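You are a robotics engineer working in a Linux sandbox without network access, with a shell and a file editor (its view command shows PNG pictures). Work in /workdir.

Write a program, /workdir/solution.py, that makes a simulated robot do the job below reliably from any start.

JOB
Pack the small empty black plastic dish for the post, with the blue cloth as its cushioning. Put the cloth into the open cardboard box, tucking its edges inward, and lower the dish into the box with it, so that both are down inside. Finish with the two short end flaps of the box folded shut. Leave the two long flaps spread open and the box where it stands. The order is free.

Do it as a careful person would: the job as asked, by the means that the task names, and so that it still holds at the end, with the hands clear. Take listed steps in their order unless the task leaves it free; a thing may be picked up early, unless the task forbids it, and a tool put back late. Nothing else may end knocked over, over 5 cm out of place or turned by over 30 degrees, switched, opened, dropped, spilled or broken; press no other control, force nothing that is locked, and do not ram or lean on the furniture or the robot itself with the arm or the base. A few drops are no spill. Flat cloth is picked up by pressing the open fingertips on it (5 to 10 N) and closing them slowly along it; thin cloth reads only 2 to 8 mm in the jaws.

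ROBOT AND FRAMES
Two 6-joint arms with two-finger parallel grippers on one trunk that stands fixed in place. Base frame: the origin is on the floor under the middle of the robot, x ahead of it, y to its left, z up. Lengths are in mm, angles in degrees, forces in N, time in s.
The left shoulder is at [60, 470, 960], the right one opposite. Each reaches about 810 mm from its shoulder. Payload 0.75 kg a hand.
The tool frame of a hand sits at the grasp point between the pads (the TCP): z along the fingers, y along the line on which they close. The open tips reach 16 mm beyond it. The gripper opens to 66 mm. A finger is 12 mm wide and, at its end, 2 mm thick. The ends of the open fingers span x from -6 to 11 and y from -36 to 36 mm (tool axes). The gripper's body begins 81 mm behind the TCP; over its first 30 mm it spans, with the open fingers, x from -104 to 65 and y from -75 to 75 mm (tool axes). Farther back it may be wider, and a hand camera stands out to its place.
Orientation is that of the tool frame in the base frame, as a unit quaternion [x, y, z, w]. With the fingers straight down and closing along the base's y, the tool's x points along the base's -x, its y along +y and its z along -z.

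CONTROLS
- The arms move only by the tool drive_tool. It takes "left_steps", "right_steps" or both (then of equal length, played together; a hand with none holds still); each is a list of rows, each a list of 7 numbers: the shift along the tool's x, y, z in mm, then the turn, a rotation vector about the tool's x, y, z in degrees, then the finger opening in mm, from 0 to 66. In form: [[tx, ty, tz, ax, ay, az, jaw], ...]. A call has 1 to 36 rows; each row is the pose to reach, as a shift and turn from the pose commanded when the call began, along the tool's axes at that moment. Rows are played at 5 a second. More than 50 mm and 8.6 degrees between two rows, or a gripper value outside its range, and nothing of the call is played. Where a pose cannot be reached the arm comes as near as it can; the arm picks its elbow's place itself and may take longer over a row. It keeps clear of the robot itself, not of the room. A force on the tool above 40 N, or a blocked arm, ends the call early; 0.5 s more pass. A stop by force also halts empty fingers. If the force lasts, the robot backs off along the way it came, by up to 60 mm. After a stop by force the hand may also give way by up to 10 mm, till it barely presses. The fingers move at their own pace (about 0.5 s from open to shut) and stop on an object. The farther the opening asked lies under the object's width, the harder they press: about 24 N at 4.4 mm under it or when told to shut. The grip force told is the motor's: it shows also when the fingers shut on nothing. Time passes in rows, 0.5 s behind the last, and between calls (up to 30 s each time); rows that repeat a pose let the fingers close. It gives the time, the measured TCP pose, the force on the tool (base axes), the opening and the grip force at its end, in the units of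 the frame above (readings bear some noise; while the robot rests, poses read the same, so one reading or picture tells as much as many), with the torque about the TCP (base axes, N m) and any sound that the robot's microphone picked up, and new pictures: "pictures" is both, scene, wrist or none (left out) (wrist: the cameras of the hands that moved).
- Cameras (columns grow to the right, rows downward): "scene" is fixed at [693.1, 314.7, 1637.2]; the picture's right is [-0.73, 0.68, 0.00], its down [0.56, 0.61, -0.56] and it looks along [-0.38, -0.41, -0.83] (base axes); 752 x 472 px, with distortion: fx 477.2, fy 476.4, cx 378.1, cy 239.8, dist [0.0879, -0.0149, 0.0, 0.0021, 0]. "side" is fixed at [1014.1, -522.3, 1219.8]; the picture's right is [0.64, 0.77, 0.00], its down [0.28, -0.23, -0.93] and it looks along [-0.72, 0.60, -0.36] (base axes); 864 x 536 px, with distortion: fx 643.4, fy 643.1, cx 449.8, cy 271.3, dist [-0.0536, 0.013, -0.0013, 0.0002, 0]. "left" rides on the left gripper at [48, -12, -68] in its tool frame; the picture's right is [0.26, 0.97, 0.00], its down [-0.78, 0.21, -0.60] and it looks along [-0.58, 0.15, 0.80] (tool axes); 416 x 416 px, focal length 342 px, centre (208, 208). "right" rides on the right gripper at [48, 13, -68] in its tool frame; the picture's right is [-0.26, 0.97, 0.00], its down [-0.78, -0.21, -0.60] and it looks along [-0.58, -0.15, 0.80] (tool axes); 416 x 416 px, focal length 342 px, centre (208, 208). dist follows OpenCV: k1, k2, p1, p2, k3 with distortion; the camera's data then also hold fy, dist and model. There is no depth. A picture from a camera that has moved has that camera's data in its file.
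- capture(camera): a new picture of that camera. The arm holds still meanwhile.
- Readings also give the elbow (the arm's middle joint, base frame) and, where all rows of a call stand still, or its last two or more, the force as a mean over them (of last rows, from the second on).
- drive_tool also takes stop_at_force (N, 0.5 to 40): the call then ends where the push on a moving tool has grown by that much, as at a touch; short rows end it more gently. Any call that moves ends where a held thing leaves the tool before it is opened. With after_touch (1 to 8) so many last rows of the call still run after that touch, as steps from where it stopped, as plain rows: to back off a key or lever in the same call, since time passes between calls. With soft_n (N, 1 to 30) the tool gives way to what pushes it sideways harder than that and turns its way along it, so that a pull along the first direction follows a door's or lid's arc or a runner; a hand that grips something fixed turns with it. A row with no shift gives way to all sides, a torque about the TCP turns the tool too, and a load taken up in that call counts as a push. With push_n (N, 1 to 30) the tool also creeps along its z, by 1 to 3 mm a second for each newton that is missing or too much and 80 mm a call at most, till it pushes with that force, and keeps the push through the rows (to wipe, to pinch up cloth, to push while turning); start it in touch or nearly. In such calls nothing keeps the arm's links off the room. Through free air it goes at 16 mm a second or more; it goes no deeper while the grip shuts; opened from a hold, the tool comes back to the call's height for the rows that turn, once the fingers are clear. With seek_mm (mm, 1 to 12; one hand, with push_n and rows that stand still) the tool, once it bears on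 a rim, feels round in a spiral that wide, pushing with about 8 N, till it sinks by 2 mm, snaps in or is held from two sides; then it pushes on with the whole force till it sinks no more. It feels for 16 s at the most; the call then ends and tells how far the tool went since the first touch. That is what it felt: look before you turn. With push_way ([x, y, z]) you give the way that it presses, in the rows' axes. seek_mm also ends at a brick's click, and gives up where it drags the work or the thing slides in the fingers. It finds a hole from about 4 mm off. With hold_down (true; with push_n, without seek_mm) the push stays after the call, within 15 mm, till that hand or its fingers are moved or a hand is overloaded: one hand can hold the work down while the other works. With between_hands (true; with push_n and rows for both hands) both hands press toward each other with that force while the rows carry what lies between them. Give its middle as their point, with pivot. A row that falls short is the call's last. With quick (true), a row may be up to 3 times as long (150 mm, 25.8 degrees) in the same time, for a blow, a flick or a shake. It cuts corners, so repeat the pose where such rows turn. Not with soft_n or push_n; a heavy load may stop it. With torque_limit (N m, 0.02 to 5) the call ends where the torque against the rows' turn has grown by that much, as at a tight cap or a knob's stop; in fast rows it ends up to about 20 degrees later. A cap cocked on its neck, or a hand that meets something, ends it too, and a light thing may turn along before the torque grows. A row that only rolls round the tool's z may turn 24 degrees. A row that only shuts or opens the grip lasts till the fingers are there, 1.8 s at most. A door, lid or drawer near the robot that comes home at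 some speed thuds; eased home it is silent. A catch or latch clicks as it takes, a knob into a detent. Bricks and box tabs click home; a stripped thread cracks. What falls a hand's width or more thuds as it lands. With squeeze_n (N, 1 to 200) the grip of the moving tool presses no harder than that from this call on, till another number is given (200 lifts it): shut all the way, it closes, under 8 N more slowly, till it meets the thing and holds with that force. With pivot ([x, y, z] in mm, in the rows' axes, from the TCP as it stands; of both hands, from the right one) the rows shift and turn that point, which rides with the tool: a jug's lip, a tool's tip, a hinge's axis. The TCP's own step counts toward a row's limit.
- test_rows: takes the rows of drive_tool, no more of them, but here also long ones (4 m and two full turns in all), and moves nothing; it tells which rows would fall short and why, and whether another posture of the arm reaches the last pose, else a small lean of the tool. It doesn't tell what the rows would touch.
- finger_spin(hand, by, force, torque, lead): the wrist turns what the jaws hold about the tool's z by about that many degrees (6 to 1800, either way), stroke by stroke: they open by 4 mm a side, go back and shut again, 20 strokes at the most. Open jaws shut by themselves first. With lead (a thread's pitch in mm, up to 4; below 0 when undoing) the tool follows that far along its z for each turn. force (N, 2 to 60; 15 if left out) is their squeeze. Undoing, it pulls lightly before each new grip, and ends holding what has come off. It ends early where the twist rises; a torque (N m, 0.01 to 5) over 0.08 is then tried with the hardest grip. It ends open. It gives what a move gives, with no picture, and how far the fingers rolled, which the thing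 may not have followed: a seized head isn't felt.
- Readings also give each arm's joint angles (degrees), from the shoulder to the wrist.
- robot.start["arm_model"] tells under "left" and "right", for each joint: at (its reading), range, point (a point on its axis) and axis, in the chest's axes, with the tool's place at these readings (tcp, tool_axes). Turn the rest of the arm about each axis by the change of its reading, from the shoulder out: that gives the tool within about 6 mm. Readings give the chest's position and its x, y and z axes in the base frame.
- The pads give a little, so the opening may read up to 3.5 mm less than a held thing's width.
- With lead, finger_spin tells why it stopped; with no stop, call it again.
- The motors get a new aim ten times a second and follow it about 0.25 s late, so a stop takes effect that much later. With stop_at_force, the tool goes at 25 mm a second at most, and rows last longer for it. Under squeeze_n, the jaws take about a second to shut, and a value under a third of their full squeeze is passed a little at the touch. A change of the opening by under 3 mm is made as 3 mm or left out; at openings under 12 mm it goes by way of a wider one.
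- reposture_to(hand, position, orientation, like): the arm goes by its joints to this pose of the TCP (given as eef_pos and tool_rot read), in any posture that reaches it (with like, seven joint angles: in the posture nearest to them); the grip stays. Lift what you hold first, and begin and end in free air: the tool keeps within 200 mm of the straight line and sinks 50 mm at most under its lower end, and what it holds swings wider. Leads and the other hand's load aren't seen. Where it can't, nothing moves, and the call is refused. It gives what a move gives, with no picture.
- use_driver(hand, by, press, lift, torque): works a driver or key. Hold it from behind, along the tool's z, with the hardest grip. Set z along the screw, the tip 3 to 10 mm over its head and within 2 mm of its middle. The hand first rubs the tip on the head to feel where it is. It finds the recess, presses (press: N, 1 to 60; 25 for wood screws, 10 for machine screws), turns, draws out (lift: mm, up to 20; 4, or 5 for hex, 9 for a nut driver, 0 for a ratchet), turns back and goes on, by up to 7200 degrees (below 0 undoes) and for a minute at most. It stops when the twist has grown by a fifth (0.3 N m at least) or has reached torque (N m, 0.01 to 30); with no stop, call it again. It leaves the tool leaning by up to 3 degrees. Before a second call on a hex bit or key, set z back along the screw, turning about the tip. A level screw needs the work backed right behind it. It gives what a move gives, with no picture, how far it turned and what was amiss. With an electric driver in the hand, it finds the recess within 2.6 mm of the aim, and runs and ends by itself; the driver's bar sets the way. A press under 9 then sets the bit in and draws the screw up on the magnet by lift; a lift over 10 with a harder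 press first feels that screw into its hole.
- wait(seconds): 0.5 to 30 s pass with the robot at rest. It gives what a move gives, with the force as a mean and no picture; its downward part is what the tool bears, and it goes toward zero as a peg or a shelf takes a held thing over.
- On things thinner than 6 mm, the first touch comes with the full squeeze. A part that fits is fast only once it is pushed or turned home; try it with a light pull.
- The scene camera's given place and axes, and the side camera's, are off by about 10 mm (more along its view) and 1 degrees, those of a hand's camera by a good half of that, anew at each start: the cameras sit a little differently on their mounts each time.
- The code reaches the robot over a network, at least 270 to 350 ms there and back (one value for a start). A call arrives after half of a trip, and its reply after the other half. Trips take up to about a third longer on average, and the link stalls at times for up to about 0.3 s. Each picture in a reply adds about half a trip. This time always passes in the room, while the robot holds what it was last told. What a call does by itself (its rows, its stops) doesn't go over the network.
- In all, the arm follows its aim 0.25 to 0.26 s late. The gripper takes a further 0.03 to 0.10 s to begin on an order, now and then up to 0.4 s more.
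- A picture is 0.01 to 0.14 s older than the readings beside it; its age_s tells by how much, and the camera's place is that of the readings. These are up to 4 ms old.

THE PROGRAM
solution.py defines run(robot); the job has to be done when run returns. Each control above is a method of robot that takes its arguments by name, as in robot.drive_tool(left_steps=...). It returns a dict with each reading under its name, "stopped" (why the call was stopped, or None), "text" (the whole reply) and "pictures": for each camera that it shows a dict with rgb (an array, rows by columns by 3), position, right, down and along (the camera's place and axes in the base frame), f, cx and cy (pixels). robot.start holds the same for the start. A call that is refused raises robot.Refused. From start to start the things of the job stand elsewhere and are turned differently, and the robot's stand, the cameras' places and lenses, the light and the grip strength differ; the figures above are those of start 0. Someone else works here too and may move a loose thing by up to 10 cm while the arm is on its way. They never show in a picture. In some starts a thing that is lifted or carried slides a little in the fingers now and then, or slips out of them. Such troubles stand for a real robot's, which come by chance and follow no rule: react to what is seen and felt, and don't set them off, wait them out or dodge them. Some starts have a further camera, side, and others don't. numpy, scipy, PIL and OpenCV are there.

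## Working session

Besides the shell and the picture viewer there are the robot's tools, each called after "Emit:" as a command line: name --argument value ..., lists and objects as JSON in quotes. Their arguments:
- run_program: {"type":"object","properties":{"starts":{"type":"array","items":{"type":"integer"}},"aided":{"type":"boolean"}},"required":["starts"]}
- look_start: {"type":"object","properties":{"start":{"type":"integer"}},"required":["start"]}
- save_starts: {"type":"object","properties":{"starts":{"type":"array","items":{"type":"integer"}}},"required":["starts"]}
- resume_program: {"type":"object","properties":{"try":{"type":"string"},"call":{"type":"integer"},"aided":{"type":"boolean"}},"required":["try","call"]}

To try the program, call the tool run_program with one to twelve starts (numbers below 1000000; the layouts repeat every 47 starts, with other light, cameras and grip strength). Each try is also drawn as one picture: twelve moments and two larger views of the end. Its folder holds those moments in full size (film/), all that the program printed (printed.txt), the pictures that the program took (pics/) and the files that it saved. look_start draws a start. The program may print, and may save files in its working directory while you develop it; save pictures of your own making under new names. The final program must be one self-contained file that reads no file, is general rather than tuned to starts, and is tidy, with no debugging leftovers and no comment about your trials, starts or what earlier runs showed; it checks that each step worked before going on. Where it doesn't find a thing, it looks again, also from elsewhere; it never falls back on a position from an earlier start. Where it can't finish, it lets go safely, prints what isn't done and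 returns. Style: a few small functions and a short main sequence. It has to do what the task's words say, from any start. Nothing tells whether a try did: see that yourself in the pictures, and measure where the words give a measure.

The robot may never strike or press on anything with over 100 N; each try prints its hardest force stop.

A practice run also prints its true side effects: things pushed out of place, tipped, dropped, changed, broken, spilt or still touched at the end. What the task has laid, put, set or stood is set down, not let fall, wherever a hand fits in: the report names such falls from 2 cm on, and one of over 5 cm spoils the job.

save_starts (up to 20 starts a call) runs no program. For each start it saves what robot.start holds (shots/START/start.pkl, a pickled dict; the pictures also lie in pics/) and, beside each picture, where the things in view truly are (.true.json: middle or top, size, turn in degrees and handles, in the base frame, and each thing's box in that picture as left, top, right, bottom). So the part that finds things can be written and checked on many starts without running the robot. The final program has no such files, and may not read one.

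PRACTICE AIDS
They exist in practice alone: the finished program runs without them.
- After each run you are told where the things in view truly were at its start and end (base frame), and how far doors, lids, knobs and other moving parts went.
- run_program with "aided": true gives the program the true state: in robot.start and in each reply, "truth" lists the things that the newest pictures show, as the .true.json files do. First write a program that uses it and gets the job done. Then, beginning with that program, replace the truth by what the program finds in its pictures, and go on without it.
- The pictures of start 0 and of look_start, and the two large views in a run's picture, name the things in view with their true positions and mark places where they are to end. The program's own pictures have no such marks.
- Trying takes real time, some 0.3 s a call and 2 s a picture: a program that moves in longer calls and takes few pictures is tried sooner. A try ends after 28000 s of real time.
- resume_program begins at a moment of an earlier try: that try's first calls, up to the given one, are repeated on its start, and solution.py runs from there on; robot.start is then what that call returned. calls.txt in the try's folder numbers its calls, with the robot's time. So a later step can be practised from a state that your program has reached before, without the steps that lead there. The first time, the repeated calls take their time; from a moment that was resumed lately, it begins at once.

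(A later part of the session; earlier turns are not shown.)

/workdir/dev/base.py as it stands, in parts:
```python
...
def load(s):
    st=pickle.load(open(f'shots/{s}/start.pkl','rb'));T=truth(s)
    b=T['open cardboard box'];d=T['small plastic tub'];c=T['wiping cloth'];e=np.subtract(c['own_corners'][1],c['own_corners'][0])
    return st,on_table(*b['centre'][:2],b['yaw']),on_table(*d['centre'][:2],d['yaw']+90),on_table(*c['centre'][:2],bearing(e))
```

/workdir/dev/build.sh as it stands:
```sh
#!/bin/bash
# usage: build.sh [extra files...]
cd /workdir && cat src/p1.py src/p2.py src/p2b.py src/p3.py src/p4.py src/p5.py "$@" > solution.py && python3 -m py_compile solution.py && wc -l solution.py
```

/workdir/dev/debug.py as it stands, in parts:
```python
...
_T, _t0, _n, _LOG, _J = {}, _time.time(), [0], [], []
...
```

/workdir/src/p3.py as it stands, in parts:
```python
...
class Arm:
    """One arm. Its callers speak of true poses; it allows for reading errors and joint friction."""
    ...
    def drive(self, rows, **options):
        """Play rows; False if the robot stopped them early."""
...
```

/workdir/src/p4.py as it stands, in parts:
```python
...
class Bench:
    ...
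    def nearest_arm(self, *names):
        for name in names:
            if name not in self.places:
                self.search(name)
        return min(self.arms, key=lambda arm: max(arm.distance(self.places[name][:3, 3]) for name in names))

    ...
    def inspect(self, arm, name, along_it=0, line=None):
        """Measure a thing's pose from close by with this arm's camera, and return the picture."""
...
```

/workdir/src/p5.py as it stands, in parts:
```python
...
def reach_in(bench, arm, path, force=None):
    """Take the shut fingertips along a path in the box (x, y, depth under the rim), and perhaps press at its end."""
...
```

```bash
cd /workdir; ls dev runs; cat dev/key.py dev/v1.py dev/debug.py; cat dev/tl.py
```

```text
dev:
an1.py
an2.py
an3.py
an4.py
an5.py
an6.py
an7.py
base.py
beds.png
beds.py
build.sh
debug.py
e1.py
e2.py
e3.py
e4.py
key.py
kin.py
lib0.py
lib1.py
logs.py
m.png
m1.png
m2.png
mont.py
sum.py
t1.py
t10.py
t11.py
t12.py
t13.py
t14.py
t15.py
t16.py
t17.py
t18.py
t19.py
t2.py
t20.py
t21.py
t22.py
t23.py
t24.py
t25.py
t26.py
t27.py
t28.py
t29.py
t3.py
t30.py
t31.py
t32.pkl
t32.py
t33.py
t34.py
t35.py
t4.py
t5.py
t6.py
t7.py
t8.py
t9.py
tab.py
tl.py
v1.py
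v2.py
v3.py
v4.py
v5.py
v6.py
v7.py
v8.py
vis0.py
x1.py
x2.py

runs:
004_start2
005_start4
006_start4
006_start7
007_start4
008_start4
009_start30
010_start0
010_start4
011_start19
011_start36
011_start39
011_start4
011_start5
011_start7
012_start1
012_start10
012_start11
012_start12
012_start13
012_start14
012_start15
012_start16
012_start3
012_start6
012_start8
012_start9
013_start1
013_start11
013_start12
013_start14
013_start21
013_start24
013_start26
013_start3
013_start32
013_start38
013_start4
013_start43
014_start0
014_start10
014_start13
014_start15
014_start16
014_start19
014_start2
014_start26
014_start3
014_start5
014_start7
014_start9
015_start0
015_start10
015_start13
015_start16
015_start2
015_start21
015_start26
015_start4
015_start43
015_start5
015_start7
015_start9
016_start0
016_start1
016_start10
016_start11
016_start2
016_start3
016_start4
016_start5
016_start6
016_start7
016_start8
016_start9
017_start0
017_start1
017_start12
017_start13
017_start14
017_start15
017_start16
017_start17
018_start0
018_start1
018_start12
018_start13
018_start14
018_start15
018_start16
018_start17
019_start15
020_start16
021_start51
021_start53
021_start60
021_start62
021_start65
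021_start68
021_start73
021_start75
021_start78
021_start81
021_start84
021_start87
022_start107
022_start112
022_start114
022_start116
022_start117
022_start119
022_start121
022_start122
022_start123
022_start125
022_start127
022_start87
023_start117
023_start119
023_start121
023_start123
023_start128
023_start129
023_start131
023_start134
023_start135
023_start136
023_start138
023_start139
024_start117
024_start119
024_start121
024_start129
024_start131
024_start136
024_start140
024_start141
024_start142
024_start144
024_start148
024_start153
025_start121
025_start144
025_start145
025_start146
025_start147
025_start149
025_start150
025_start151
025_start152
025_start165
025_start172
025_start184

KEY = {(271.6, 102.0, 1058.6): 0, (370.7, 194.4, 1033.2): 1, (322.4, 147.7, 1033.3): 2, (283.8, 61.4, 1092.9): 3, (343.1, 89.5, 1032.6): 4, (336.3, 111.1, 1032.8): 5, (284.0, 61.9, 1090.5): 6, (260.8, 126.0, 1073.4): 7, (262.3, 124.4, 1099.7): 8, (269.8, 108.0, 1073.8): 9, (315.2, 161.5, 1097.4): 10, (336.6, 109.8, 1031.7): 11, (315.9, 275.1, 1160.6): 12, (331.8, 125.1, 1032.9): 13, (352.3, 226.0, 1033.3): 14, (279.4, 78.2, 1059.8): 15, (315.0, 162.2, 1032.8): 16, (327.3, 135.5, 1032.5): 17, (346.9, 72.3, 1031.2): 18, (336.4, 111.1, 1032.0): 19, (279.7, 80.1, 1078.4): 20, (352.5, 36.2, 1031.3): 21, (263.0, 122.8, 1093.1): 22, (345.3, 80.4, 1031.8): 23, (410.1, 301.8, 1063.2): 24, (324.5, 142.5, 1033.2): 25, (288.3, 36.4, 1078.3): 26, (335.8, 113.1, 1031.7): 27, (290.4, -0.9, 1030.7): 28, (329.6, 130.9, 1059.5): 29, (273.1, 97.5, 1061.3): 30, (338.7, 104.6, 1031.4): 31, (290.4, 3.5, 1030.5): 32, (313.6, 165.7, 1085.2): 33, (283.5, 63.1, 1083.2): 34, (340.2, 99.4, 1032.0): 35, (337.1, 109.3, 1032.7): 36, (334.3, 115.9, 1031.6): 37, (283.3, 213.0, 1119.8): 38, (349.8, 57.4, 1031.7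): 39, (349.1, 61.0, 1032.4): 40, (330.6, 385.9, 1125.8): 41, (266.5, 114.9, 1083.9): 42, (274.7, 92.8, 1061.2): 43, (352.5, 34.0, 1031.4): 44, (280.6, 436.2, 1065.0): 45, (371.1, 193.0, 1032.6): 46, (338.5, 105.8, 1032.4): 47, (328.2, 134.7, 1033.0): 48, (321.2, 149.6, 1033.7): 49, (327.1, 136.9, 1033.2): 50, (349.8, 59.2, 1031.9): 51, (347.5, 68.3, 1032.0): 52, (337.1, 110.2, 1032.8): 53, (332.7, 120.3, 1032.6): 54, (279.7, 77.8, 1068.7): 55, (282.1, 69.0, 1090.8): 56, (327.7, 133.6, 1032.3): 57, (336.2, 110.8, 1031.8): 58, (348.2, 232.2, 1057.7): 59}

_SNAP = ()
def _variant(n):
    print("start", n)


# ---- development hooks ----
import time as _time, pickle as _pickle, sys as _sys, traceback as _tb
np.set_printoptions(precision=1, suppress=True, linewidth=200)
_T, _t0, _n, _LOG, _J = {}, _time.time(), [0], [], []
_SNAP = globals().get("_SNAP", ())
def _take(rep):
    for t in rep.get("truth") or []: _T[t["name"]] = t
def _tell():
    if "open cardboard box" not in _T: return
    b, d, c = _T["open cardboard box"], _T.get("small plastic tub"), _T.get("wiping cloth")
    B = inv(on_table(*b["centre"][:2], b["yaw"]))
    print("      TRUE box", b["centre"], b["yaw"], b["tilt"], "flaps", [_T[n + " box flap"]["now"] for n in ("left", "right", "front", "rear")],
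          d and ("dish", d["centre"], str(apply(B, d["centre"])), (d["yaw"] - b["yaw"]) % 180 - 90, d["tilt"], d["foot_top_z"]),
          c and ("cloth", str(apply(B, c["centre"])), c["top_z"], str(apply(B, c["own_corners"]).round().astype(int).tolist())))
class _Spy:
    def __init__(s, robot): s.r, s.start, s.Refused = robot, robot.start, robot.Refused; _take(robot.start)
    def __getattr__(s, name):
        def call(**kw):
            rep = getattr(s.r, name)(**kw); _take(rep); _n[0] += 1
            if rep.get("stopped") or "push_n" in kw: print("   TEXT", [l for l in rep["text"].split("\n") if not l.startswith(("left_", "right_", "chest", "t:", "truth"))])
            return rep
        return call
def _where():
    f = _sys._getframe(2); names = []
    while f:
        if f.f_code.co_name not in ("follow", "run", "_run", "<module>", "make_way") and f.f_globals is globals() and not f.f_code.co_name.startswith("_"): names.append(f.f_code.co_name)
        f = f.f_back
    return names
_drive = Arm.drive
def _drive2(s, rows, **kw):
    aim, cmd = s.pose_at(s.aim), s.command
    ok = _drive(s, rows, **kw); w = _where(); r = s.read_pose()
    _J.append((s.side, w, s.joints(cmd), s.joints(r), s.joints(aim), s.lead.copy()))
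    print(f"#{_n[0]} {s.side[0]} {'<'.join(w[:2])} t={s.readings['t']:.0f}/{_time.time()-_t0:.0f} at={aim[:3,3].round()} err={r[:3,3]-aim[:3,3]} F={np.round(s.reading('force'))} jaw={s.reading('opening')}/{s.reading('grasp_force')}", "" if ok else "STOP " + str(s.readings["stopped"]))
    if set(w[:2]) & set(_SNAP):
        s.robot.capture(camera="side" if "side" in s.robot.start["pictures"] else "scene"); _tell()
    return ok
Arm.drive = _drive2
_view = Bench.view
def _view2(s, arm=None):
    v = _view(s, arm); v.tag = f"{_n[0]:03d}_{arm.side if arm else 'scene'}"; return v
Bench.view = _view2
_vinit = View.__init__
def _vinit2(s, pic): _vinit(s, pic); s.pic = pic
View.__init__ = _vinit2
_vmask = View.mask_robot
def _vmask2(s, shape): _vmask(s, shape); s.shape0, s.pose0 = shape, s.pose
View.mask_robot = _vmask2
_match = match
def match(view, colour, shape, *a):
    sc, p = _match(view, colour, shape, *a); print(f"   match {view.tag} {len(shape)}x{len(shape[0])} score={sc:.2f} at={p[:2,3]} yaw={bearing(p[:,0]):.0f}"); return sc, p
_fit, _shares = fit_edges, []
def fit_edges(*a):
    r = _fit(*a); _shares.append(round(float(r[0]), 2)); return r
_refine = Bench.refine
def _refine2(s, arm, view, name, least):
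    _LOG.append(dict(tag=view.tag, pic=view.pic, shape=view.shape0, pose0=view.pose0, hand=arm.read_pose(), error=arm.error, pose=s.places[name], box=name == "box", truth=dict(_T), flaps=dict(s.flaps)))
    _shares.clear(); ok = _refine(s, arm, view, name, least); p = s.places[name]
    _LOG[-1].update(fit=p, cam=view.pose, ok=ok)
    print(f"   fit {view.tag} at={p[:2,3]} yaw={bearing(p[:,0]):.1f} error={arm.error} mount={MOUNT_SHIFTS[arm.mount_evidence.argmax()]} {_shares} share={max(_shares):.2f}", "" if ok else "REJECTED"); _tell()
    im = cv2.resize(view.pic["rgb"][..., ::-1], None, fx=1.5, fy=1.5)
    plates = box_plates(s.flaps) if name == "box" else []
    for u in edge_points(view, box_edges(plates) if name == "box" else dish_edges(view, p), plates, p, view.pose)[1]: cv2.circle(im, tuple(np.int32((u + .5) * 1.5)), 1, (0, 0, 255), -1)
    cv2.imwrite(f"fit_{view.tag}.png", im)
    return ok
Bench.refine = _refine2
_plan = plan
def plan(ways, n, **kw):
    r = _plan(ways, n, **kw); print("   plan %s" % r[0].side, {k: "%s %d" % (p[:3, 3].round(), np.degrees(np.arccos(-p[2, 2]))) for k, p in r[1].items() if k in ("pinch", "laid", "seated", "astride", "turned", "middle", "nudged")}); return r
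_fa = flap_angle
def flap_angle(view, box, end, expected):
    a = _fa(view, box, end, expected); print("   flap", end, "expected", expected, "reads", a); return a
_so = found_in_box
def found_in_box(*a):
    r = _so(*a); print("   in box", a[3], r); return r
_oh = overhang
def overhang(*a):
    r = _oh(*a); print("   overhang", None if r is None else (inv(a[1]) @ r)[:2, 3]); return r
_run = run
def run(robot):
    if "_variant" in globals(): _variant(KEY.get(tuple(robot.start["left_eef_pos"])))
    try: _run(_Spy(robot))
    except Exception: _tb.print_exc(file=_sys.stdout)
    finally: _pickle.dump((_LOG, _J), open("log.pkl", "wb")); print("\n" * 2500)
import sys,re,numpy as np
# timeline of box position / flaps / dish / cloth from TRUE lines
for d in sys.argv[1:]:
    L=[l for l in open(d+'/printed.txt').read().split('\n') if l.strip()]
    print(d.split('/')[1], L[0][:60]); last='';prev=None;b0=None;out=[]
    for l in L:
        if l.startswith('#'): last=l.split()[0]+l.split()[1]+':'+l.split()[2].split('<')[-1][:9]
        if 'STOP' in l or l.startswith(('Trouble','Not done','Traceback')): out.append('!!'+l[:150]+' '+l.split('STOP')[-1][:80]*('STOP' in l))
        m=re.search(r"TRUE box \[([-\d.]+), ([-\d.]+), [-\d.]+\] ([-\d.]+) \d+ flaps \[([-\d.]+), ([-\d.]+), ([-\d.]+), ([-\d.]+)\].*'dish', \[.*?\], '\[(.*?)\]', [-\d.]+, (\d+), \[([\d.]+), ([\d.]+)\]\) \('cloth', '\[(.*?)\]', ([\d.]+)",l)
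        if m:
            g=m.groups(); b=np.array([float(v) for v in g[:3]])
            if b0 is None: b0=b
            dz=[round(float(v)) for v in g[7].split()]; c=[round(float(v)) for v in g[11].split()]
            s="b(%d,%d,%d)"%tuple(b-b0)+" f%d/%d/%d/%d"%tuple(round(float(v)) for v in g[3:7])
            s=s.replace("/-80/-80","")
            if abs(dz[0])<100 and abs(dz[1])<50: s+=f" d({dz[0]},{dz[1]}) top{float(g[10]):.0f} t{g[8]}"
            if c[2]<60 and abs(c[0])<100 and abs(c[1])<50: s+=f" c{float(g[12]):.0f}"
            if s!=prev and prev is not None: out.append(last+' '+s)
            prev=s
    print('    '+'\n    '.join(out))
```

```bash
cd /workdir; for f in dev/v2.py dev/v3.py dev/v6.py; do echo "== $f"; cat $f | cut -c1-170 | head -70; done; ls runs/025_start121 runs/025_start121/film
```

```text
== dev/v2.py

_SNAP = ("release", "lay_cloth")
STARTS = [0, 2, 5, 7, 9, 10, 13, 15, 16, 19, 3, 26]
VARS = [dict(FACE=180, ENTRY=0, BACK=-50), dict(FACE=180, ENTRY=-20, BACK=-85), dict(FACE=0, ENTRY=-30, BACK=-70)]
def _variant(n):
    V = VARS[STARTS.index(n) % len(VARS)]; globals().update(V)
    print("start", n, V)
def fold_flaps(bench): pass
_cw = cloth_ways
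def cloth_ways(*a):
    return _cw(*a)
== dev/v3.py

_SNAP = ("release",)
STARTS = [0, 2, 5, 7, 9, 10, 13, 4, 16, 21, 43, 26]
LONG = (-45, 245), (10, 220), (55, 180), (85, 135), (82, 72)
VARS = [dict(FACE=0, ENTRY=-30, BACK=-75, LAYING=LONG, TAIL=0), dict(FACE=0, ENTRY=-30, BACK=-75, LAYING=LONG, INSET=16, TAIL=12), dict(FACE=90, ENTRY=-30, BACK=-75, TAIL
def _variant(n):
    V = VARS[STARTS.index(n) % len(VARS)]; globals().update(V)
    print("start", n, "variant", STARTS.index(n) % len(VARS))
def fold_flaps(bench): pass
def cloth_in_box(bench, _n=[0]): _n[0] += 1; return float(_n[0] > 1)
_B = []
_bi = Bench.__init__
def _bi2(s, r): _bi(s, r); _B.append(s)
Bench.__init__ = _bi2
_pl0 = plan
def plan(ways, n):
    global SEAT
    r = _pl0(ways, n)
    if "laid" in r[1]: SEAT = -TAIL * np.sign(apply(inv(_B[0].places["box"]), r[1]["laid"][:3, 3])[0])
    return r
_lc = lay_cloth
def lay_cloth(bench): bench.search("box"); _lc(bench)
== dev/v6.py

_SNAP = ("release", "settle")
def _variant(n):
    print("start", n)
def settle(bench):
    arm = bench.nearest_arm("box")
    bench.inspect(arm, "box")
    d, b = _T["small plastic tub"], _T["open cardboard box"]
    where = np.subtract(d["centre"], b["centre"])[:2] + bench.places["box"][:2, 3]
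    obstacles = bench.obstacles()
    def way(yaw, pitch, tilt):
        at = shift(*where, d["centre"][2] - 10) @ turn(Z, bearing(bench.places["box"][:, 0]) + yaw) @ turn([12 * tilt, 12 * pitch, 0]) @ DOWN @ shift(z=-TIP)
        return {"above": (arm.eased(shift(z=110) @ at), 0, obstacles), "middle": (at, 0, obstacles), "deep": (shift(z=-22) @ at, 0, obstacles)}
    _, poses = plan([(arm, partial(way, yaw)) for yaw in range(0, 360, 90)], 2)
    arm.travel(poses["above"], jaw=0)
    arm.move(poses["middle"], step=15)
    arm.press(14, [0] * 16)
    arm.move(poses["above"], step=15)
_pack_dish = pack_dish
def pack_dish(bench):
    _pack_dish(bench)
    settle(bench)
runs/025_start121:
calls.txt
film
film.png
fit_004_right.png
fit_007_right.png
fit_022_right.png
fit_024_right.png
fit_028_left.png
fit_030_left.png
fit_042_right.png
fit_048_right.png
fit_060_right.png
fit_062_right.png
fit_074_right.png
log.pkl
pics
printed.txt
solution.py

runs/025_start121/film:
00_0s.png
01_7s.png
02_23s.png
03_44s.png
04_56s.png
05_72s.png
06_87s.png
07_110s.png
08_123s.png
09_139s.png
10_169s.png
11_189s.png
```

```bash
cd /workdir; python3 dev/tl.py runs/025_start121 runs/025_start152 runs/025_start147 runs/025_start172 runs/025_start149
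```

```text
025_start121 start None
    #21r:travel b(0,0,0) f-30/-30 c835
    #41r:travel b(0,0,0) f-30/-30 d(4,-12) top865 t26 c826
    #47r:travel b(0,0,0) f-30/-30 d(4,-12) top857 t21 c827
    #59r:travel b(-8,8,0) f90/-30 d(12,-12) top857 t22 c831
    #73r:travel b(1,-4,-4) f90/90 d(12,-12) top857 t22 c832
025_start152 start None
    #21r:travel b(0,0,0) f-30/-30 c837
    #41r:travel b(0,0,0) f-30/-30 d(3,10) top852 t21 c817
    #48l:travel b(0,0,0) f-30/-30 d(1,11) top846 t20 c812
    #60l:travel b(6,-1,2) f-30/90 d(0,11) top846 t20 c813
    #74l:travel b(5,9,5) f90/89 d(0,12) top846 t19 c814
025_start147 start None
    #22r:travel b(0,0,0) f-30/-30 c841
    #42r:travel b(0,0,0) f-30/-30 d(-16,13) top857 t16 c812
    #47r:travel b(0,0,0) f-30/-30 d(-6,13) top858 t17 c812
    #54l:travel b(0,0,0) f-30/-30 d(-7,13) top855 t17 c811
    #66l:travel b(3,-4,0) f-30/90 d(-5,13) top857 t18 c811
    #81r:travel b(10,-2,-2) f90/90 d(7,12) top856 t19 c811
025_start172 start None
    #21r:travel b(-3,-5,0) f-30/-30 c844
    #43r:travel b(-3,-5,0) f-30/-30 d(-26,12) top852 t27 c823
    #48r:travel b(-3,-6,0) f-30/-30 d(-4,12) top848 t21 c822
    #54r:travel b(-2,-6,0) f-30/-30 d(-5,11) top844 t22 c823
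    #66r:travel b(-2,-5,0) f-30/90 d(-6,12) top845 t23 c825
    #80r:travel b(1,-1,0) f90/90 d(-4,12) top845 t23 c828
025_start149 start None
    #21r:travel b(0,0,0) f-30/-30 c837
    #41r:travel b(0,0,0) f-30/-30 d(11,-12) top851 t12 c818
    #48l:travel b(0,0,0) f-30/-30 d(11,-14) top848 t12 c814
    #60l:travel b(-2,-3,-2) f90/-30 d(11,-13) top849 t13 c816
    #75r:travel b(-6,-7,-2) f90/90 d(10,-14) top847 t11 c816
```

```bash
cd /workdir; python3 - <<'E'
import cv2, numpy as np
ims=[]
for s in (121,147):
    a=cv2.imread(f'runs/025_start{s}/film.png'); print(a.shape)
    ims.append(a)
cv2.imwrite('dev/m.png', ims[0])
E
grep TRUE runs/025_start121/printed.txt | tail -1; python3 - <<'E'
import pickle
L,J=pickle.load(open('/workdir/runs/025_start121/log.pkl','rb'))
for k,v in L[-1]['truth'].items(): print(k,v)
E
```

```text
(1000, 1280, 3)
(1000, 1280, 3)
      TRUE box [411.0, -53.0, 804.0] 133.0 0 flaps [90.0, 90.0, -80.0, -80.0] ('dish', [411.0, -36.0, 813.0], '[ 12.4 -11.6  52. ]', -5.0, 22, [769.0, 857.0]) ('cloth', '[-12.2   4.5  25. ]', 832.0, '[[38, -7, 9], [-61, 32, 10], [-85, 4, 11], [49, -9, 9]]')
wiping cloth {'name': 'wiping cloth', 'centre': [416.0, -65.0, 786.0], 'corners': [[445.0, -129.0, 788.0], [513.0, -88.0, 801.0], [368.0, 39.0, 774.0], [332.0, -27.0, 771.0]], 'top_z': 832.0, 'own_corners': [[390.0, -20.0, 770.0], [429.0, -119.0, 771.0], [466.0, -118.0, 772.0], [384.0, -11.0, 770.0]], 'lies_open': 0.27}
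box {'name': 'box', 'top': [411.0, -53.0, 767.0], 'size': [202.0, 110.0], 'yaw': 133.0}
small plastic tub {'name': 'small plastic tub', 'centre': [411.0, -36.0, 813.0], 'size': [78.0, 122.0, 38.0], 'yaw': 38.0, 'tilt': 22, 'foot_top_z': [769.0, 857.0]}
left box flap {'name': 'left box flap', 'centre': [461.0, -108.0, 848.0], 'handles': [[448.0, -93.0, 848.0]], 'moves': 'turns', 'axis': [-0.74, -0.68, 0.0], 'pivot': [479.0, -128.0, 847.0], 'now': 90.0, 'shut_open': [90.0, -12.0]}
right box flap {'name': 'right box flap', 'centre': [361.0, 1.0, 848.0], 'handles': [[374.0, -13.0, 848.0]], 'moves': 'turns', 'axis': [0.74, 0.68, 0.0], 'pivot': [343.0, 21.0, 847.0], 'now': 90.0, 'shut_open': [90.0, -12.0]}
front box flap {'name': 'front box flap', 'centre': [471.0, 2.0, 854.0], 'handles': [[485.0, 15.0, 857.0]], 'moves': 'turns', 'axis': [0.68, -0.74, 0.0], 'pivot': [451.0, -16.0, 850.0], 'now': -80.0, 'shut_open': [90.0, -12.0]}
rear box flap {'name': 'rear box flap', 'centre': [351.0, -109.0, 854.0], 'handles': [[337.0, -121.0, 857.0]], 'moves': 'turns', 'axis': [-0.68, 0.74, 0.0], 'pivot': [370.0, -90.0, 850.0], 'now': -80.0, 'shut_open': [90.0, -12.0]}
open cardboard box {'name': 'open cardboard box', 'centre': [411.0, -53.0, 804.0], 'size': [208.0, 116.0, 86.0], 'yaw': 133.0, 'tilt': 0, 'foot_top_z': [761.0, 847.0]}
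mobile phone {'name': 'mobile phone', 'centre': [573.0, -597.0, 505.0], 'size': [176.0, 88.0, 10.0], 'yaw': -131.0, 'tilt': 0, 'foot_top_z': [500.0, 510.0]}
small wrapped parcel {'name': 'small wrapped parcel', 'centre': [899.0, -532.0, 774.0], 'size': [110.0, 46.0, 26.0], 'yaw': 117.0, 'tilt': 0, 'foot_top_z': [761.0, 787.0]}
```

View /workdir/runs/025_start121/film.png

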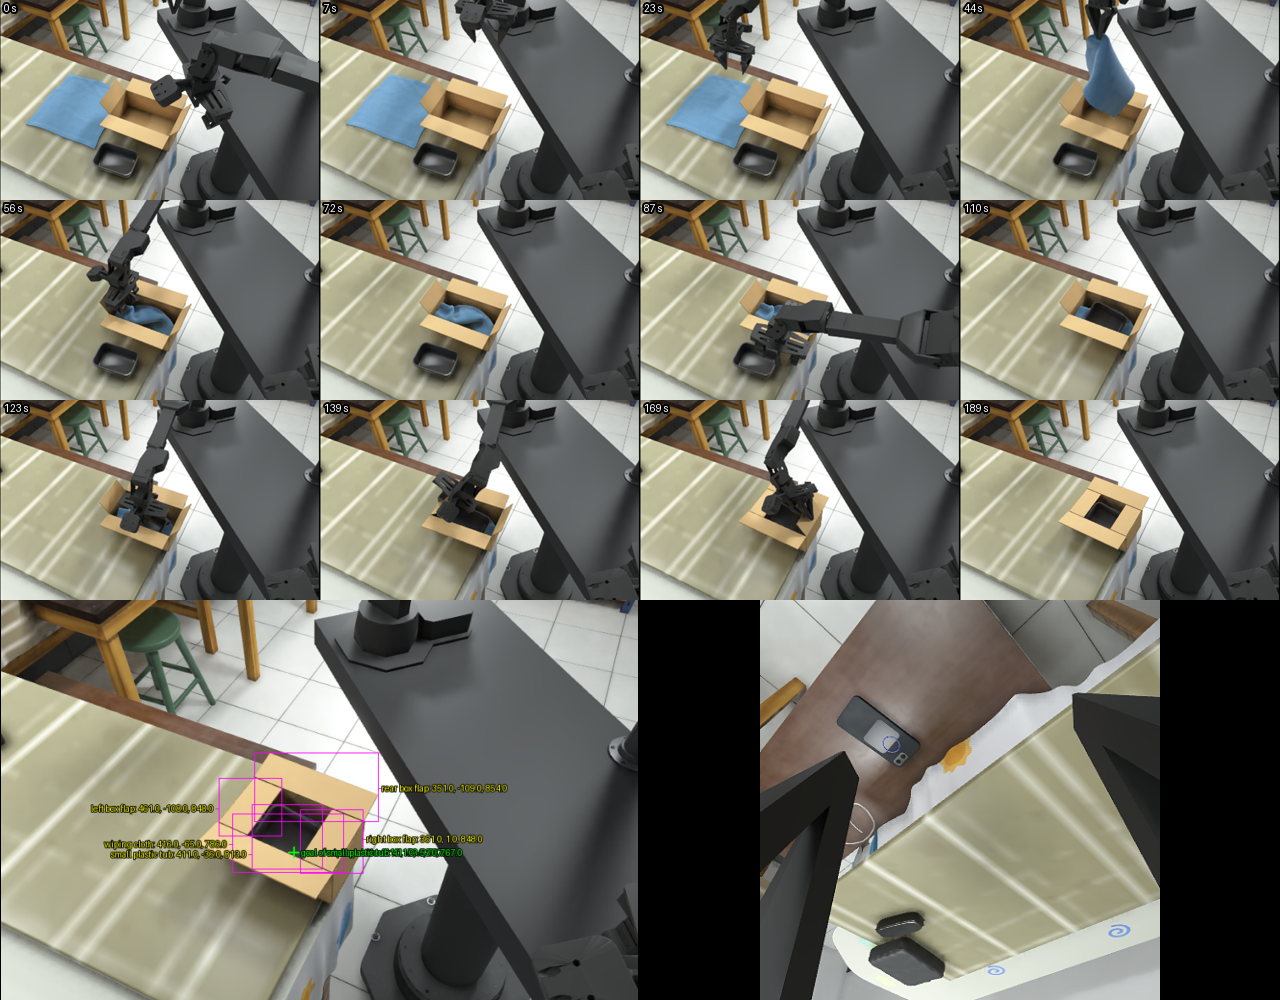

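```bash
cd /workdir; python3 - <<'E'
import glob,pickle,numpy as np
rows=[]
for d in sorted(glob.glob('runs/02[1-5]_*')):
    try: L,J=pickle.load(open(d+'/log.pkl','rb'))
    except Exception as e: continue
    if not L: continue
    T=L[-1]['truth']
    t=T['small plastic tub']; b=T['open cardboard box']; c=T['wiping cloth']
    rows.append((d[5:],t['centre'][2],t['foot_top_z'][1],t['tilt'],c['top_z'],T['left box flap']['now'],T['right box flap']['now']))
for r in sorted(rows,key=lambda r:-r[2])[:22]: print(r)
a=np.array([r[1:] for r in rows]); print(len(a), np.percentile(a,[0,25,50,75,90,100],axis=0))
E
```

```text
('022_start123', 818.0, 861.0, 21, 811.0, -30.1, -30.1)
('022_start117', 820.0, 860.0, 17, 823.0, 90.0, 90.0)
('021_start75', 829.0, 858.0, 8, 831.0, 87.6, 90.0)
('022_start121', 821.0, 858.0, 15, 822.0, -30.1, -30.1)
('023_start135', 813.0, 857.0, 21, 836.0, 90.0, 90.0)
('025_start121', 813.0, 857.0, 22, 832.0, 90.0, 90.0)
('025_start147', 815.0, 856.0, 19, 811.0, 90.0, 90.0)
('022_start114', 817.0, 854.0, 14, 810.0, 90.0, 90.0)
('023_start138', 818.0, 853.0, 12, 813.0, 88.0, 90.0)
('021_start51', 816.0, 852.0, 16, 818.0, 90.0, 90.0)
('021_start65', 824.0, 852.0, 9, 819.0, 86.1, 89.0)
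('022_start119', 814.0, 852.0, 17, 813.0, 80.9, 85.7)
('025_start145', 822.0, 851.0, 8, 809.0, 90.0, 90.0)
('021_start62', 815.0, 849.0, 14, 833.0, 88.4, 90.0)
('023_start121', 818.0, 849.0, 12, 839.0, 90.0, 87.4)
('024_start119', 819.0, 849.0, 9, 818.0, 90.0, 87.9)
('024_start140', 815.0, 848.0, 12, 834.0, 90.0, 89.0)
('021_start60', 816.0, 847.0, 10, 810.0, 83.5, 90.0)
('022_start112', 814.0, 847.0, 13, 813.0, 90.0, 90.0)
('022_start122', 815.0, 847.0, 14, 815.0, 90.0, 90.0)
('023_start131', 815.0, 847.0, 13, 824.0, 90.0, 83.8)
('024_start117', 818.0, 847.0, 10, 814.0, 89.9, 90.0)
60 [[780.    799.      0.    802.    -30.1   -30.1  ]
 [812.75  840.      8.    814.     90.     89.825]
 [814.    845.     10.5   821.     90.     90.   ]
 [817.    849.     14.    833.25   90.     90.   ]
 [819.1   856.1    17.2   841.     90.     90.   ]
 [829.    861.     23.    845.     90.     90.   ]]
```

```bash
cd /workdir; cat > dev/v9.py <<'E'

_SNAP = ()
def _variant(n):
    print("start", n)
def rub(bench, arm, offsets, force):
    bench.inspect(arm, "box")
    box = bench.places["box"]
    d, b = _T["small plastic tub"], _T["open cardboard box"]
    x, y, _ = (np.subtract(d["centre"], b["centre"])) @ box[:3, :3]
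    plain = Arm.press
    def press(s, f, jaws):
        s.jaw = 0
        to_tool = s.command[:3, :3].T
        rows = [[*(to_tool @ box[:3, :3] @ (u, v, 0)), 0, 0, 0, 0] for u, v in offsets(x, y)]
        s.drive(rows, push_n=f, push_way=(to_tool @ -Z).tolist())
    Arm.press = press
    try: reach_in(bench, arm, [(x, y, 40)], force=force)
    finally: Arm.press = plain
def _y(x, y): return [(0, 0)] * 8 + [(0, v - y) for v in (0, 10, 20, 20, 10, 0, -10, -20, -20, -10, 0, 10, 20, 20, 10, 0, -10, -20, -20, -10, 0, 0)]
def _x(x, y): return [(0, 0)] * 8 + [(v - x, -y) for v in (0, 15, 30, 30, 15, 0, -15, -30, -30, -15, 0, 15, 30, 30, 15, 0, -15, -30, -30, -15, 0, 0)]
def fold_flaps(bench):
    arm = bench.nearest_arm("box")
    rub(bench, arm, _y, 8)
    rub(bench, arm, _x, 8)
    rub(bench, arm, _y, 3)
    bench.inspect(arm, "box")
E
dev/build.sh dev/key.py dev/v9.py dev/debug.py
```

```text
1157 solution.py
```

Emit:
run_program --starts '[121,147,135,117,75,114,138,145]' --aided true

```text
start 121: the program ran to its end; ended at 218 s after 79 calls; force stops 1, the hardest at 40 N; side effects: none; picture: runs/026_start121/film.png
truly, at the start (base frame, mm): wiping cloth middle [608.0, -214.0, 764.0], its own corners [[593.0, -24.0, 764.0], [424.0, -221.0, 765.0], [620.0, -395.0, 764.0], [790.0, -198.0, 765.0]], 100% lying open; box top [410.0, -49.0, 767.0], turned 137.0 degrees; small plastic tub middle [539.0, 48.0, 780.0], turned 51.0 degrees; left box flap middle [494.0, -129.0, 870.0], turned to -30.0 degrees (shut 90.0, open -12.0); right box flap middle [326.0, 30.0, 870.0], turned to -30.0 degrees (shut 90.0, open -12.0); front box flap middle [466.0, 10.0, 854.0], turned to -80.0 degrees (shut 90.0, open -12.0); rear box flap middle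 [354.0, -109.0, 854.0], turned to -80.0 degrees (shut 90.0, open -12.0); open cardboard box middle [410.0, -49.0, 804.0], turned 137.0 degrees
truly, at the end (base frame, mm): wiping cloth middle [425.0, -16.0, 782.0], its own corners [[436.0, -21.0, 770.0], [389.0, 58.0, 770.0], [364.0, 73.0, 770.0], [506.0, -60.0, 770.0]], 28% lying open; box top [418.0, -9.0, 767.0], turned 136.0 degrees; small plastic tub middle [427.0, -11.0, 811.0], turned 31.0 degrees; left box flap middle [501.0, -89.0, 870.0], turned to -29.6 degrees (shut 90.0, open -12.0); right box flap middle [334.0, 71.0, 870.0], turned to -30.1 degrees (shut 90.0, open -12.0); rear box flap middle [361.0, -68.0, 854.0], turned to -78.6 degrees (shut 90.0, open -12.0)
truly, parts that move: left box flap turns from 90 (shut) to -12 (open) degrees: -30 at the start, -30.1 to -29.6 on the way, -29.6 at the end; right box flap turns from 90 (shut) to -12 (open) degrees: -30 at the start, -30.1 to -30 on the way, -30.1 at the end; front box flap turns from 90 (shut) to -12 (open) degrees: -80 at the start, -80 to -79.7 on the way, -79.8 at the end; rear box flap turns from 90 (shut) to -12 (open) degrees: -80 at the start, -80 to -78.6 on the way, -78.6 at the end

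start 147: the program ran to its end; ended at 200 s after 73 calls; force stops 0; side effects: none; picture: runs/026_start147/film.png
truly, at the start (base frame, mm): wiping cloth middle [608.0, -214.0, 764.0], its own corners [[593.0, -24.0, 764.0], [424.0, -221.0, 765.0], [620.0, -395.0, 764.0], [790.0, -198.0, 765.0]], 100% lying open; box top [418.0, -53.0, 767.0], turned -159.0 degrees; small plastic tub middle [624.0, 67.0, 780.0], turned 83.0 degrees; left box flap middle [526.0, -12.0, 870.0], turned to -30.0 degrees (shut 90.0, open -12.0); right box flap middle [310.0, -95.0, 870.0], turned to -30.0 degrees (shut 90.0, open -12.0); rear box flap middle [447.0, -129.0, 854.0], turned to -80.0 degrees (shut 90.0, open -12.0); front box flap middle [389.0, 23.0, 854.0], turned to -80.0 degrees (shut 90.0, open -12.0); open cardboard box middle [418.0, -53.0, 804.0], turned -159.0 degrees
truly, at the end (base frame, mm): wiping cloth middle [417.0, -1.0, 783.0], its own corners [[381.0, -5.0, 769.0], [474.0, -25.0, 771.0], [492.0, 64.0, 770.0], [335.0, -2.0, 770.0]], 25% lying open; box top [419.0, -13.0, 767.0], turned -156.0 degrees; small plastic tub middle [408.0, -30.0, 810.0], turned 115.0 degrees; left box flap middle [525.0, 34.0, 870.0], turned to -30.0 degrees (shut 90.0, open -12.0); right box flap middle [313.0, -59.0, 870.0], turned to -30.0 degrees (shut 90.0, open -12.0); rear box flap middle [452.0, -88.0, 854.0], turned to -79.9 degrees (shut 90.0, open -12.0); front box flap middle [386.0, 62.0, 854.0], turned to -80.0 degrees (shut 90.0, open -12.0)
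truly, parts that move: left box flap turns from 90 (shut) to -12 (open) degrees: -30 at the start, -30.1 to -30 on the way, -30 at the end; right box flap turns from 90 (shut) to -12 (open) degrees: -30 at the start, -30.1 to -30 on the way, -30 at the end; rear box flap turns from 90 (shut) to -12 (open) degrees: -80 at the start, -80 to -79.9 on the way, -79.9 at the end; front box flap turns from 90 (shut) to -12 (open) degrees: -80 at the start, -80 to -80 on the way, -80 at the end

start 135: the program ran to its end; ended at 188 s after 75 calls; force stops 0; side effects: none; picture: runs/026_start135/film.png
truly, at the start (base frame, mm): wiping cloth middle [582.0, 328.0, 764.0], its own corners [[436.0, 453.0, 764.0], [456.0, 193.0, 765.0], [718.0, 209.0, 764.0], [699.0, 468.0, 765.0]], 100% lying open; box top [330.0, 263.0, 767.0], turned -123.0 degrees; small plastic tub middle [348.0, 542.0, 780.0], turned 3.0 degrees; left box flap middle [393.0, 360.0, 870.0], turned to -30.0 degrees (shut 90.0, open -12.0); right box flap middle [267.0, 166.0, 870.0], turned to -30.0 degrees (shut 90.0, open -12.0); rear box flap middle [399.0, 218.0, 854.0], turned to -80.0 degrees (shut 90.0, open -12.0); front box flap middle [261.0, 308.0, 854.0], turned to -80.0 degrees (shut 90.0, open -12.0); open cardboard box middle [330.0, 263.0, 804.0], turned -123.0 degrees
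truly, at the end (base frame, mm): wiping cloth middle [357.0, 223.0, 782.0], its own corners [[422.0, 288.0, 770.0], [301.0, 181.0, 769.0], [423.0, 228.0, 809.0], [410.0, 247.0, 785.0]], 30% lying open; box top [352.0, 220.0, 767.0], turned -127.0 degrees; small plastic tub middle [356.0, 231.0, 813.0], turned -33.0 degrees; left box flap middle [421.0, 312.0, 870.0], turned to -29.6 degrees (shut 90.0, open -12.0); right box flap middle [283.0, 127.0, 870.0], turned to -30.0 degrees (shut 90.0, open -12.0); front box flap middle [286.0, 269.0, 854.0], turned to -78.9 degrees (shut 90.0, open -12.0); rear box flap middle [417.0, 171.0, 854.0], turned to -80.0 degrees (shut 90.0, open -12.0); open cardboard box middle [352.0, 220.0, 804.0], turned -127.0 degrees
truly, parts that move: left box flap turns from 90 (shut) to -12 (open) degrees: -30 at the start, -30.1 to -29.6 on the way, -29.6 at the end; right box flap turns from 90 (shut) to -12 (open) degrees: -30 at the start, -30.1 to -30 on the way, -30 at the end; rear box flap turns from 90 (shut) to -12 (open) degrees: -80 at the start, -80 to -79.7 on the way, -80 at the end; front box flap turns from 90 (shut) to -12 (open) degrees: -80 at the start, -80 to -78.9 on the way, -78.9 at the end

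start 117: the program ran to its end; ended at 247 s after 97 calls; force stops 0; side effects: none; picture: runs/026_start117/film.png
truly, at the start (base frame, mm): wiping cloth middle [573.0, -250.0, 764.0], its own corners [[558.0, -59.0, 764.0], [388.0, -256.0, 765.0], [585.0, -430.0, 764.0], [755.0, -234.0, 765.0]], 100% lying open; box top [351.0, -116.0, 767.0], turned 76.0 degrees; small plastic tub middle [519.0, 96.0, 780.0], turned -32.0 degrees; left box flap middle [323.0, -228.0, 870.0], turned to -30.0 degrees (shut 90.0, open -12.0); right box flap middle [378.0, -3.0, 870.0], turned to -30.0 degrees (shut 90.0, open -12.0); rear box flap middle [271.0, -97.0, 854.0], turned to -80.0 degrees (shut 90.0, open -12.0); front box flap middle [430.0, -135.0, 854.0], turned to -80.0 degrees (shut 90.0, open -12.0); open cardboard box middle [351.0, -116.0, 804.0], turned 76.0 degrees
truly, at the end (base frame, mm): wiping cloth middle [339.0, -103.0, 782.0], its own corners [[360.0, -186.0, 777.0], [347.0, -55.0, 770.0], [356.0, -38.0, 770.0], [289.0, -152.0, 770.0]], 30% lying open; small plastic tub middle [323.0, -102.0, 813.0], turned -24.0 degrees; left box flap middle [293.0, -213.0, 870.0], turned to -29.8 degrees (shut 90.0, open -12.0); right box flap middle [379.0, 2.0, 870.0], turned to -30.1 degrees (shut 90.0, open -12.0); front box flap middle [412.0, -136.0, 854.0], turned to -79.3 degrees (shut 90.0, open -12.0); rear box flap middle [260.0, -76.0, 854.0], turned to -79.9 degrees (shut 90.0, open -12.0); open cardboard box middle [336.0, -106.0, 804.0], turned 68.0 degrees
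truly, parts that move: left box flap turns from 90 (shut) to -12 (open) degrees: -30 at the start, -30.1 to -29.8 on the way, -29.8 at the end; right box flap turns from 90 (shut) to -12 (open) degrees: -30 at the start, -30.1 to -30 on the way, -30.1 at the end; rear box flap turns from 90 (shut) to -12 (open) degrees: -80 at the start, -80 to -79.9 on the way, -79.9 at the end; front box flap turns from 90 (shut) to -12 (open) degrees: -80 at the start, -80 to -79.3 on the way, -79.3 at the end

start 75: the program ran to its end; ended at 186 s after 66 calls; force stops 0; side effects: box was pushed out of place; picture: runs/026_start75/film.png
truly, at the start (base frame, mm): wiping cloth middle [573.0, -250.0, 764.0], its own corners [[558.0, -59.0, 764.0], [388.0, -256.0, 765.0], [585.0, -430.0, 764.0], [755.0, -234.0, 765.0]], 100% lying open; box top [331.0, -153.0, 767.0], turned 61.0 degrees; small plastic tub middle [508.0, 43.0, 780.0], turned 47.0 degrees; left box flap middle [275.0, -254.0, 870.0], turned to -30.0 degrees (shut 90.0, open -12.0); right box flap middle [387.0, -52.0, 870.0], turned to -30.0 degrees (shut 90.0, open -12.0); rear box flap middle [259.0, -113.0, 854.0], turned to -80.0 degrees (shut 90.0, open -12.0); front box flap middle [402.0, -193.0, 854.0], turned to -80.0 degrees (shut 90.0, open -12.0); open cardboard box middle [331.0, -153.0, 804.0], turned 61.0 degrees
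truly, at the end (base frame, mm): wiping cloth middle [417.0, -144.0, 785.0], its own corners [[422.0, -172.0, 770.0], [385.0, -94.0, 770.0], [412.0, -77.0, 774.0], [331.0, -241.0, 770.0]], 27% lying open; box top [395.0, -163.0, 767.0], turned 63.0 degrees; small plastic tub middle [369.0, -182.0, 801.0], turned -28.0 degrees; left box flap middle [342.0, -266.0, 870.0], turned to -30.0 degrees (shut 90.0, open -12.0); right box flap middle [453.0, -49.0, 850.0], turned to -79.8 degrees (shut 90.0, open -12.0); front box flap middle [468.0, -200.0, 854.0], turned to -79.9 degrees (shut 90.0, open -12.0); rear box flap middle [322.0, -125.0, 854.0], turned to -79.9 degrees (shut 90.0, open -12.0); open cardboard box middle [395.0, -163.0, 804.0], turned 63.0 degrees
truly, parts that move: left box flap turns from 90 (shut) to -12 (open) degrees: -30 at the start, -30.8 to -30 on the way, -30 at the end; right box flap turns from 90 (shut) to -12 (open) degrees: -30 at the start, -80 to -30 on the way, -79.8 at the end; rear box flap turns from 90 (shut) to -12 (open) degrees: -80 at the start, -80 to -79.8 on the way, -79.9 at the end; front box flap turns from 90 (shut) to -12 (open) degrees: -80 at the start, -80 to -79.8 on the way, -79.9 at the end

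start 114: the program ran to its end; ended at 173 s after 67 calls; force stops 0; side effects: none; picture: runs/026_start114/film.png
truly, at the start (base frame, mm): wiping cloth middle [573.0, -179.0, 764.0], its own corners [[558.0, 12.0, 764.0], [388.0, -186.0, 765.0], [585.0, -360.0, 764.0], [755.0, -163.0, 765.0]], 100% lying open; small plastic tub middle [600.0, 103.0, 780.0], turned -178.0 degrees; left box flap middle [397.0, 39.0, 870.0], turned to -30.0 degrees (shut 90.0, open -12.0); right box flap middle [278.0, -159.0, 870.0], turned to -30.0 degrees (shut 90.0, open -12.0); front box flap middle [267.0, -18.0, 854.0], turned to -80.0 degrees (shut 90.0, open -12.0); rear box flap middle [408.0, -102.0, 854.0], turned to -80.0 degrees (shut 90.0, open -12.0); open cardboard box middle [337.0, -60.0, 804.0], turned -121.0 degrees
truly, at the end (base frame, mm): wiping cloth middle [304.0, -35.0, 783.0], its own corners [[366.0, 41.0, 770.0], [363.0, 16.0, 770.0], [267.0, -90.0, 770.0], [320.0, -116.0, 770.0]], 27% lying open; small plastic tub middle [320.0, -53.0, 815.0], turned 151.0 degrees; left box flap middle [376.0, 56.0, 869.0], turned to -31.4 degrees (shut 90.0, open -12.0); right box flap middle [251.0, -139.0, 870.0], turned to -30.2 degrees (shut 90.0, open -12.0); rear box flap middle [383.0, -86.0, 854.0], turned to -80.0 degrees (shut 90.0, open -12.0)
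truly, parts that move: left box flap turns from 90 (shut) to -12 (open) degrees: -30 at the start, -31.4 to -30 on the way, -31.4 at the end; right box flap turns from 90 (shut) to -12 (open) degrees: -30 at the start, -30.2 to -30 on the way, -30.2 at the end; front box flap turns from 90 (shut) to -12 (open) degrees: -80 at the start, -80 to -80 on the way, -80 at the end; rear box flap turns from 90 (shut) to -12 (open) degrees: -80 at the start, -80 to -80 on the way, -80 at the end

start 138: the program ran to its end; ended at 238 s after 95 calls; force stops 0; side effects: box was pushed out of place; picture: runs/026_start138/film.png
truly, at the start (base frame, mm): wiping cloth middle [573.0, -250.0, 764.0], its own corners [[558.0, -59.0, 764.0], [388.0, -256.0, 765.0], [585.0, -430.0, 764.0], [755.0, -234.0, 765.0]], 100% lying open; box top [342.0, -94.0, 767.0], turned -122.0 degrees; small plastic tub middle [587.0, 30.0, 780.0], turned 37.0 degrees; left box flap middle [404.0, 4.0, 870.0], turned to -30.0 degrees (shut 90.0, open -12.0); right box flap middle [279.0, -192.0, 870.0], turned to -30.0 degrees (shut 90.0, open -12.0); front box flap middle [272.0, -50.0, 854.0], turned to -80.0 degrees (shut 90.0, open -12.0); rear box flap middle [411.0, -138.0, 854.0], turned to -80.0 degrees (shut 90.0, open -12.0); open cardboard box middle [342.0, -94.0, 804.0], turned -122.0 degrees
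truly, at the end (base frame, mm): wiping cloth middle [252.0, -86.0, 785.0], its own corners [[301.0, 5.0, 767.0], [283.0, -9.0, 767.0], [199.0, -150.0, 778.0], [262.0, -194.0, 781.0]], 23% lying open; small plastic tub middle [296.0, -60.0, 806.0], turned -26.0 degrees; left box flap middle [317.0, 20.0, 867.0], turned to -30.9 degrees (shut 90.0, open -12.0); right box flap middle [220.0, -191.0, 873.0], turned to -30.3 degrees (shut 90.0, open -12.0); rear box flap middle [343.0, -120.0, 859.0], turned to -80.0 degrees (shut 90.0, open -12.0); front box flap middle [195.0, -53.0, 849.0], turned to -80.0 degrees (shut 90.0, open -12.0); open cardboard box middle [271.0, -89.0, 804.0], turned -115.0 degrees
truly, parts that move: left box flap turns from 90 (shut) to -12 (open) degrees: -30 at the start, -30.9 to -30 on the way, -30.9 at the end; right box flap turns from 90 (shut) to -12 (open) degrees: -30 at the start, -30.3 to -30 on the way, -30.3 at the end; front box flap turns from 90 (shut) to -12 (open) degrees: -80 at the start, -80 to -80 on the way, -80 at the end; rear box flap turns from 90 (shut) to -12 (open) degrees: -80 at the start, -80 to -79.9 on the way, -80 at the end

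start 145: the program ran to its end; ended at 191 s after 73 calls; force stops 0; side effects: box was pushed out of place; picture: runs/026_start145/film.png
truly, at the start (base frame, mm): wiping cloth middle [573.0, -250.0, 764.0], its own corners [[558.0, -59.0, 764.0], [388.0, -256.0, 765.0], [585.0, -430.0, 764.0], [755.0, -234.0, 765.0]], 100% lying open; box top [386.0, -85.0, 767.0], turned -161.0 degrees; small plastic tub middle [542.0, 96.0, 780.0], turned -29.0 degrees; left box flap middle [495.0, -46.0, 870.0], turned to -30.0 degrees (shut 90.0, open -12.0); right box flap middle [277.0, -123.0, 870.0], turned to -30.0 degrees (shut 90.0, open -12.0); rear box flap middle [413.0, -162.0, 854.0], turned to -80.0 degrees (shut 90.0, open -12.0); front box flap middle [359.0, -7.0, 854.0], turned to -80.0 degrees (shut 90.0, open -12.0); open cardboard box middle [386.0, -85.0, 804.0], turned -161.0 degrees
truly, at the end (base frame, mm): wiping cloth middle [418.0, -159.0, 786.0], its own corners [[365.0, -185.0, 770.0], [459.0, -170.0, 775.0], [483.0, -128.0, 773.0], [362.0, -162.0, 770.0]], 26% lying open; box top [412.0, -144.0, 767.0], turned -155.0 degrees; small plastic tub middle [406.0, -134.0, 810.0], turned -66.0 degrees; left box flap middle [517.0, -96.0, 870.0], turned to -30.2 degrees (shut 90.0, open -12.0); right box flap middle [307.0, -193.0, 870.0], turned to -29.3 degrees (shut 90.0, open -12.0); rear box flap middle [446.0, -219.0, 854.0], turned to -80.0 degrees (shut 90.0, open -12.0); open cardboard box middle [412.0, -144.0, 804.0], turned -155.0 degrees; front box flap middle [377.0, -70.0, 854.0], turned to -79.3 degrees (shut 90.0, open -12.0)
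truly, parts that move: left box flap turns from 90 (shut) to -12 (open) degrees: -30 at the start, -30.2 to -30 on the way, -30.2 at the end; right box flap turns from 90 (shut) to -12 (open) degrees: -30 at the start, -30.1 to -29.3 on the way, -29.3 at the end; rear box flap turns from 90 (shut) to -12 (open) degrees: -80 at the start, -80 to -79.9 on the way, -80 at the end; front box flap turns from 90 (shut) to -12 (open) degrees: -80 at the start, -80 to -79.2 on the way, -79.3 at the end
```

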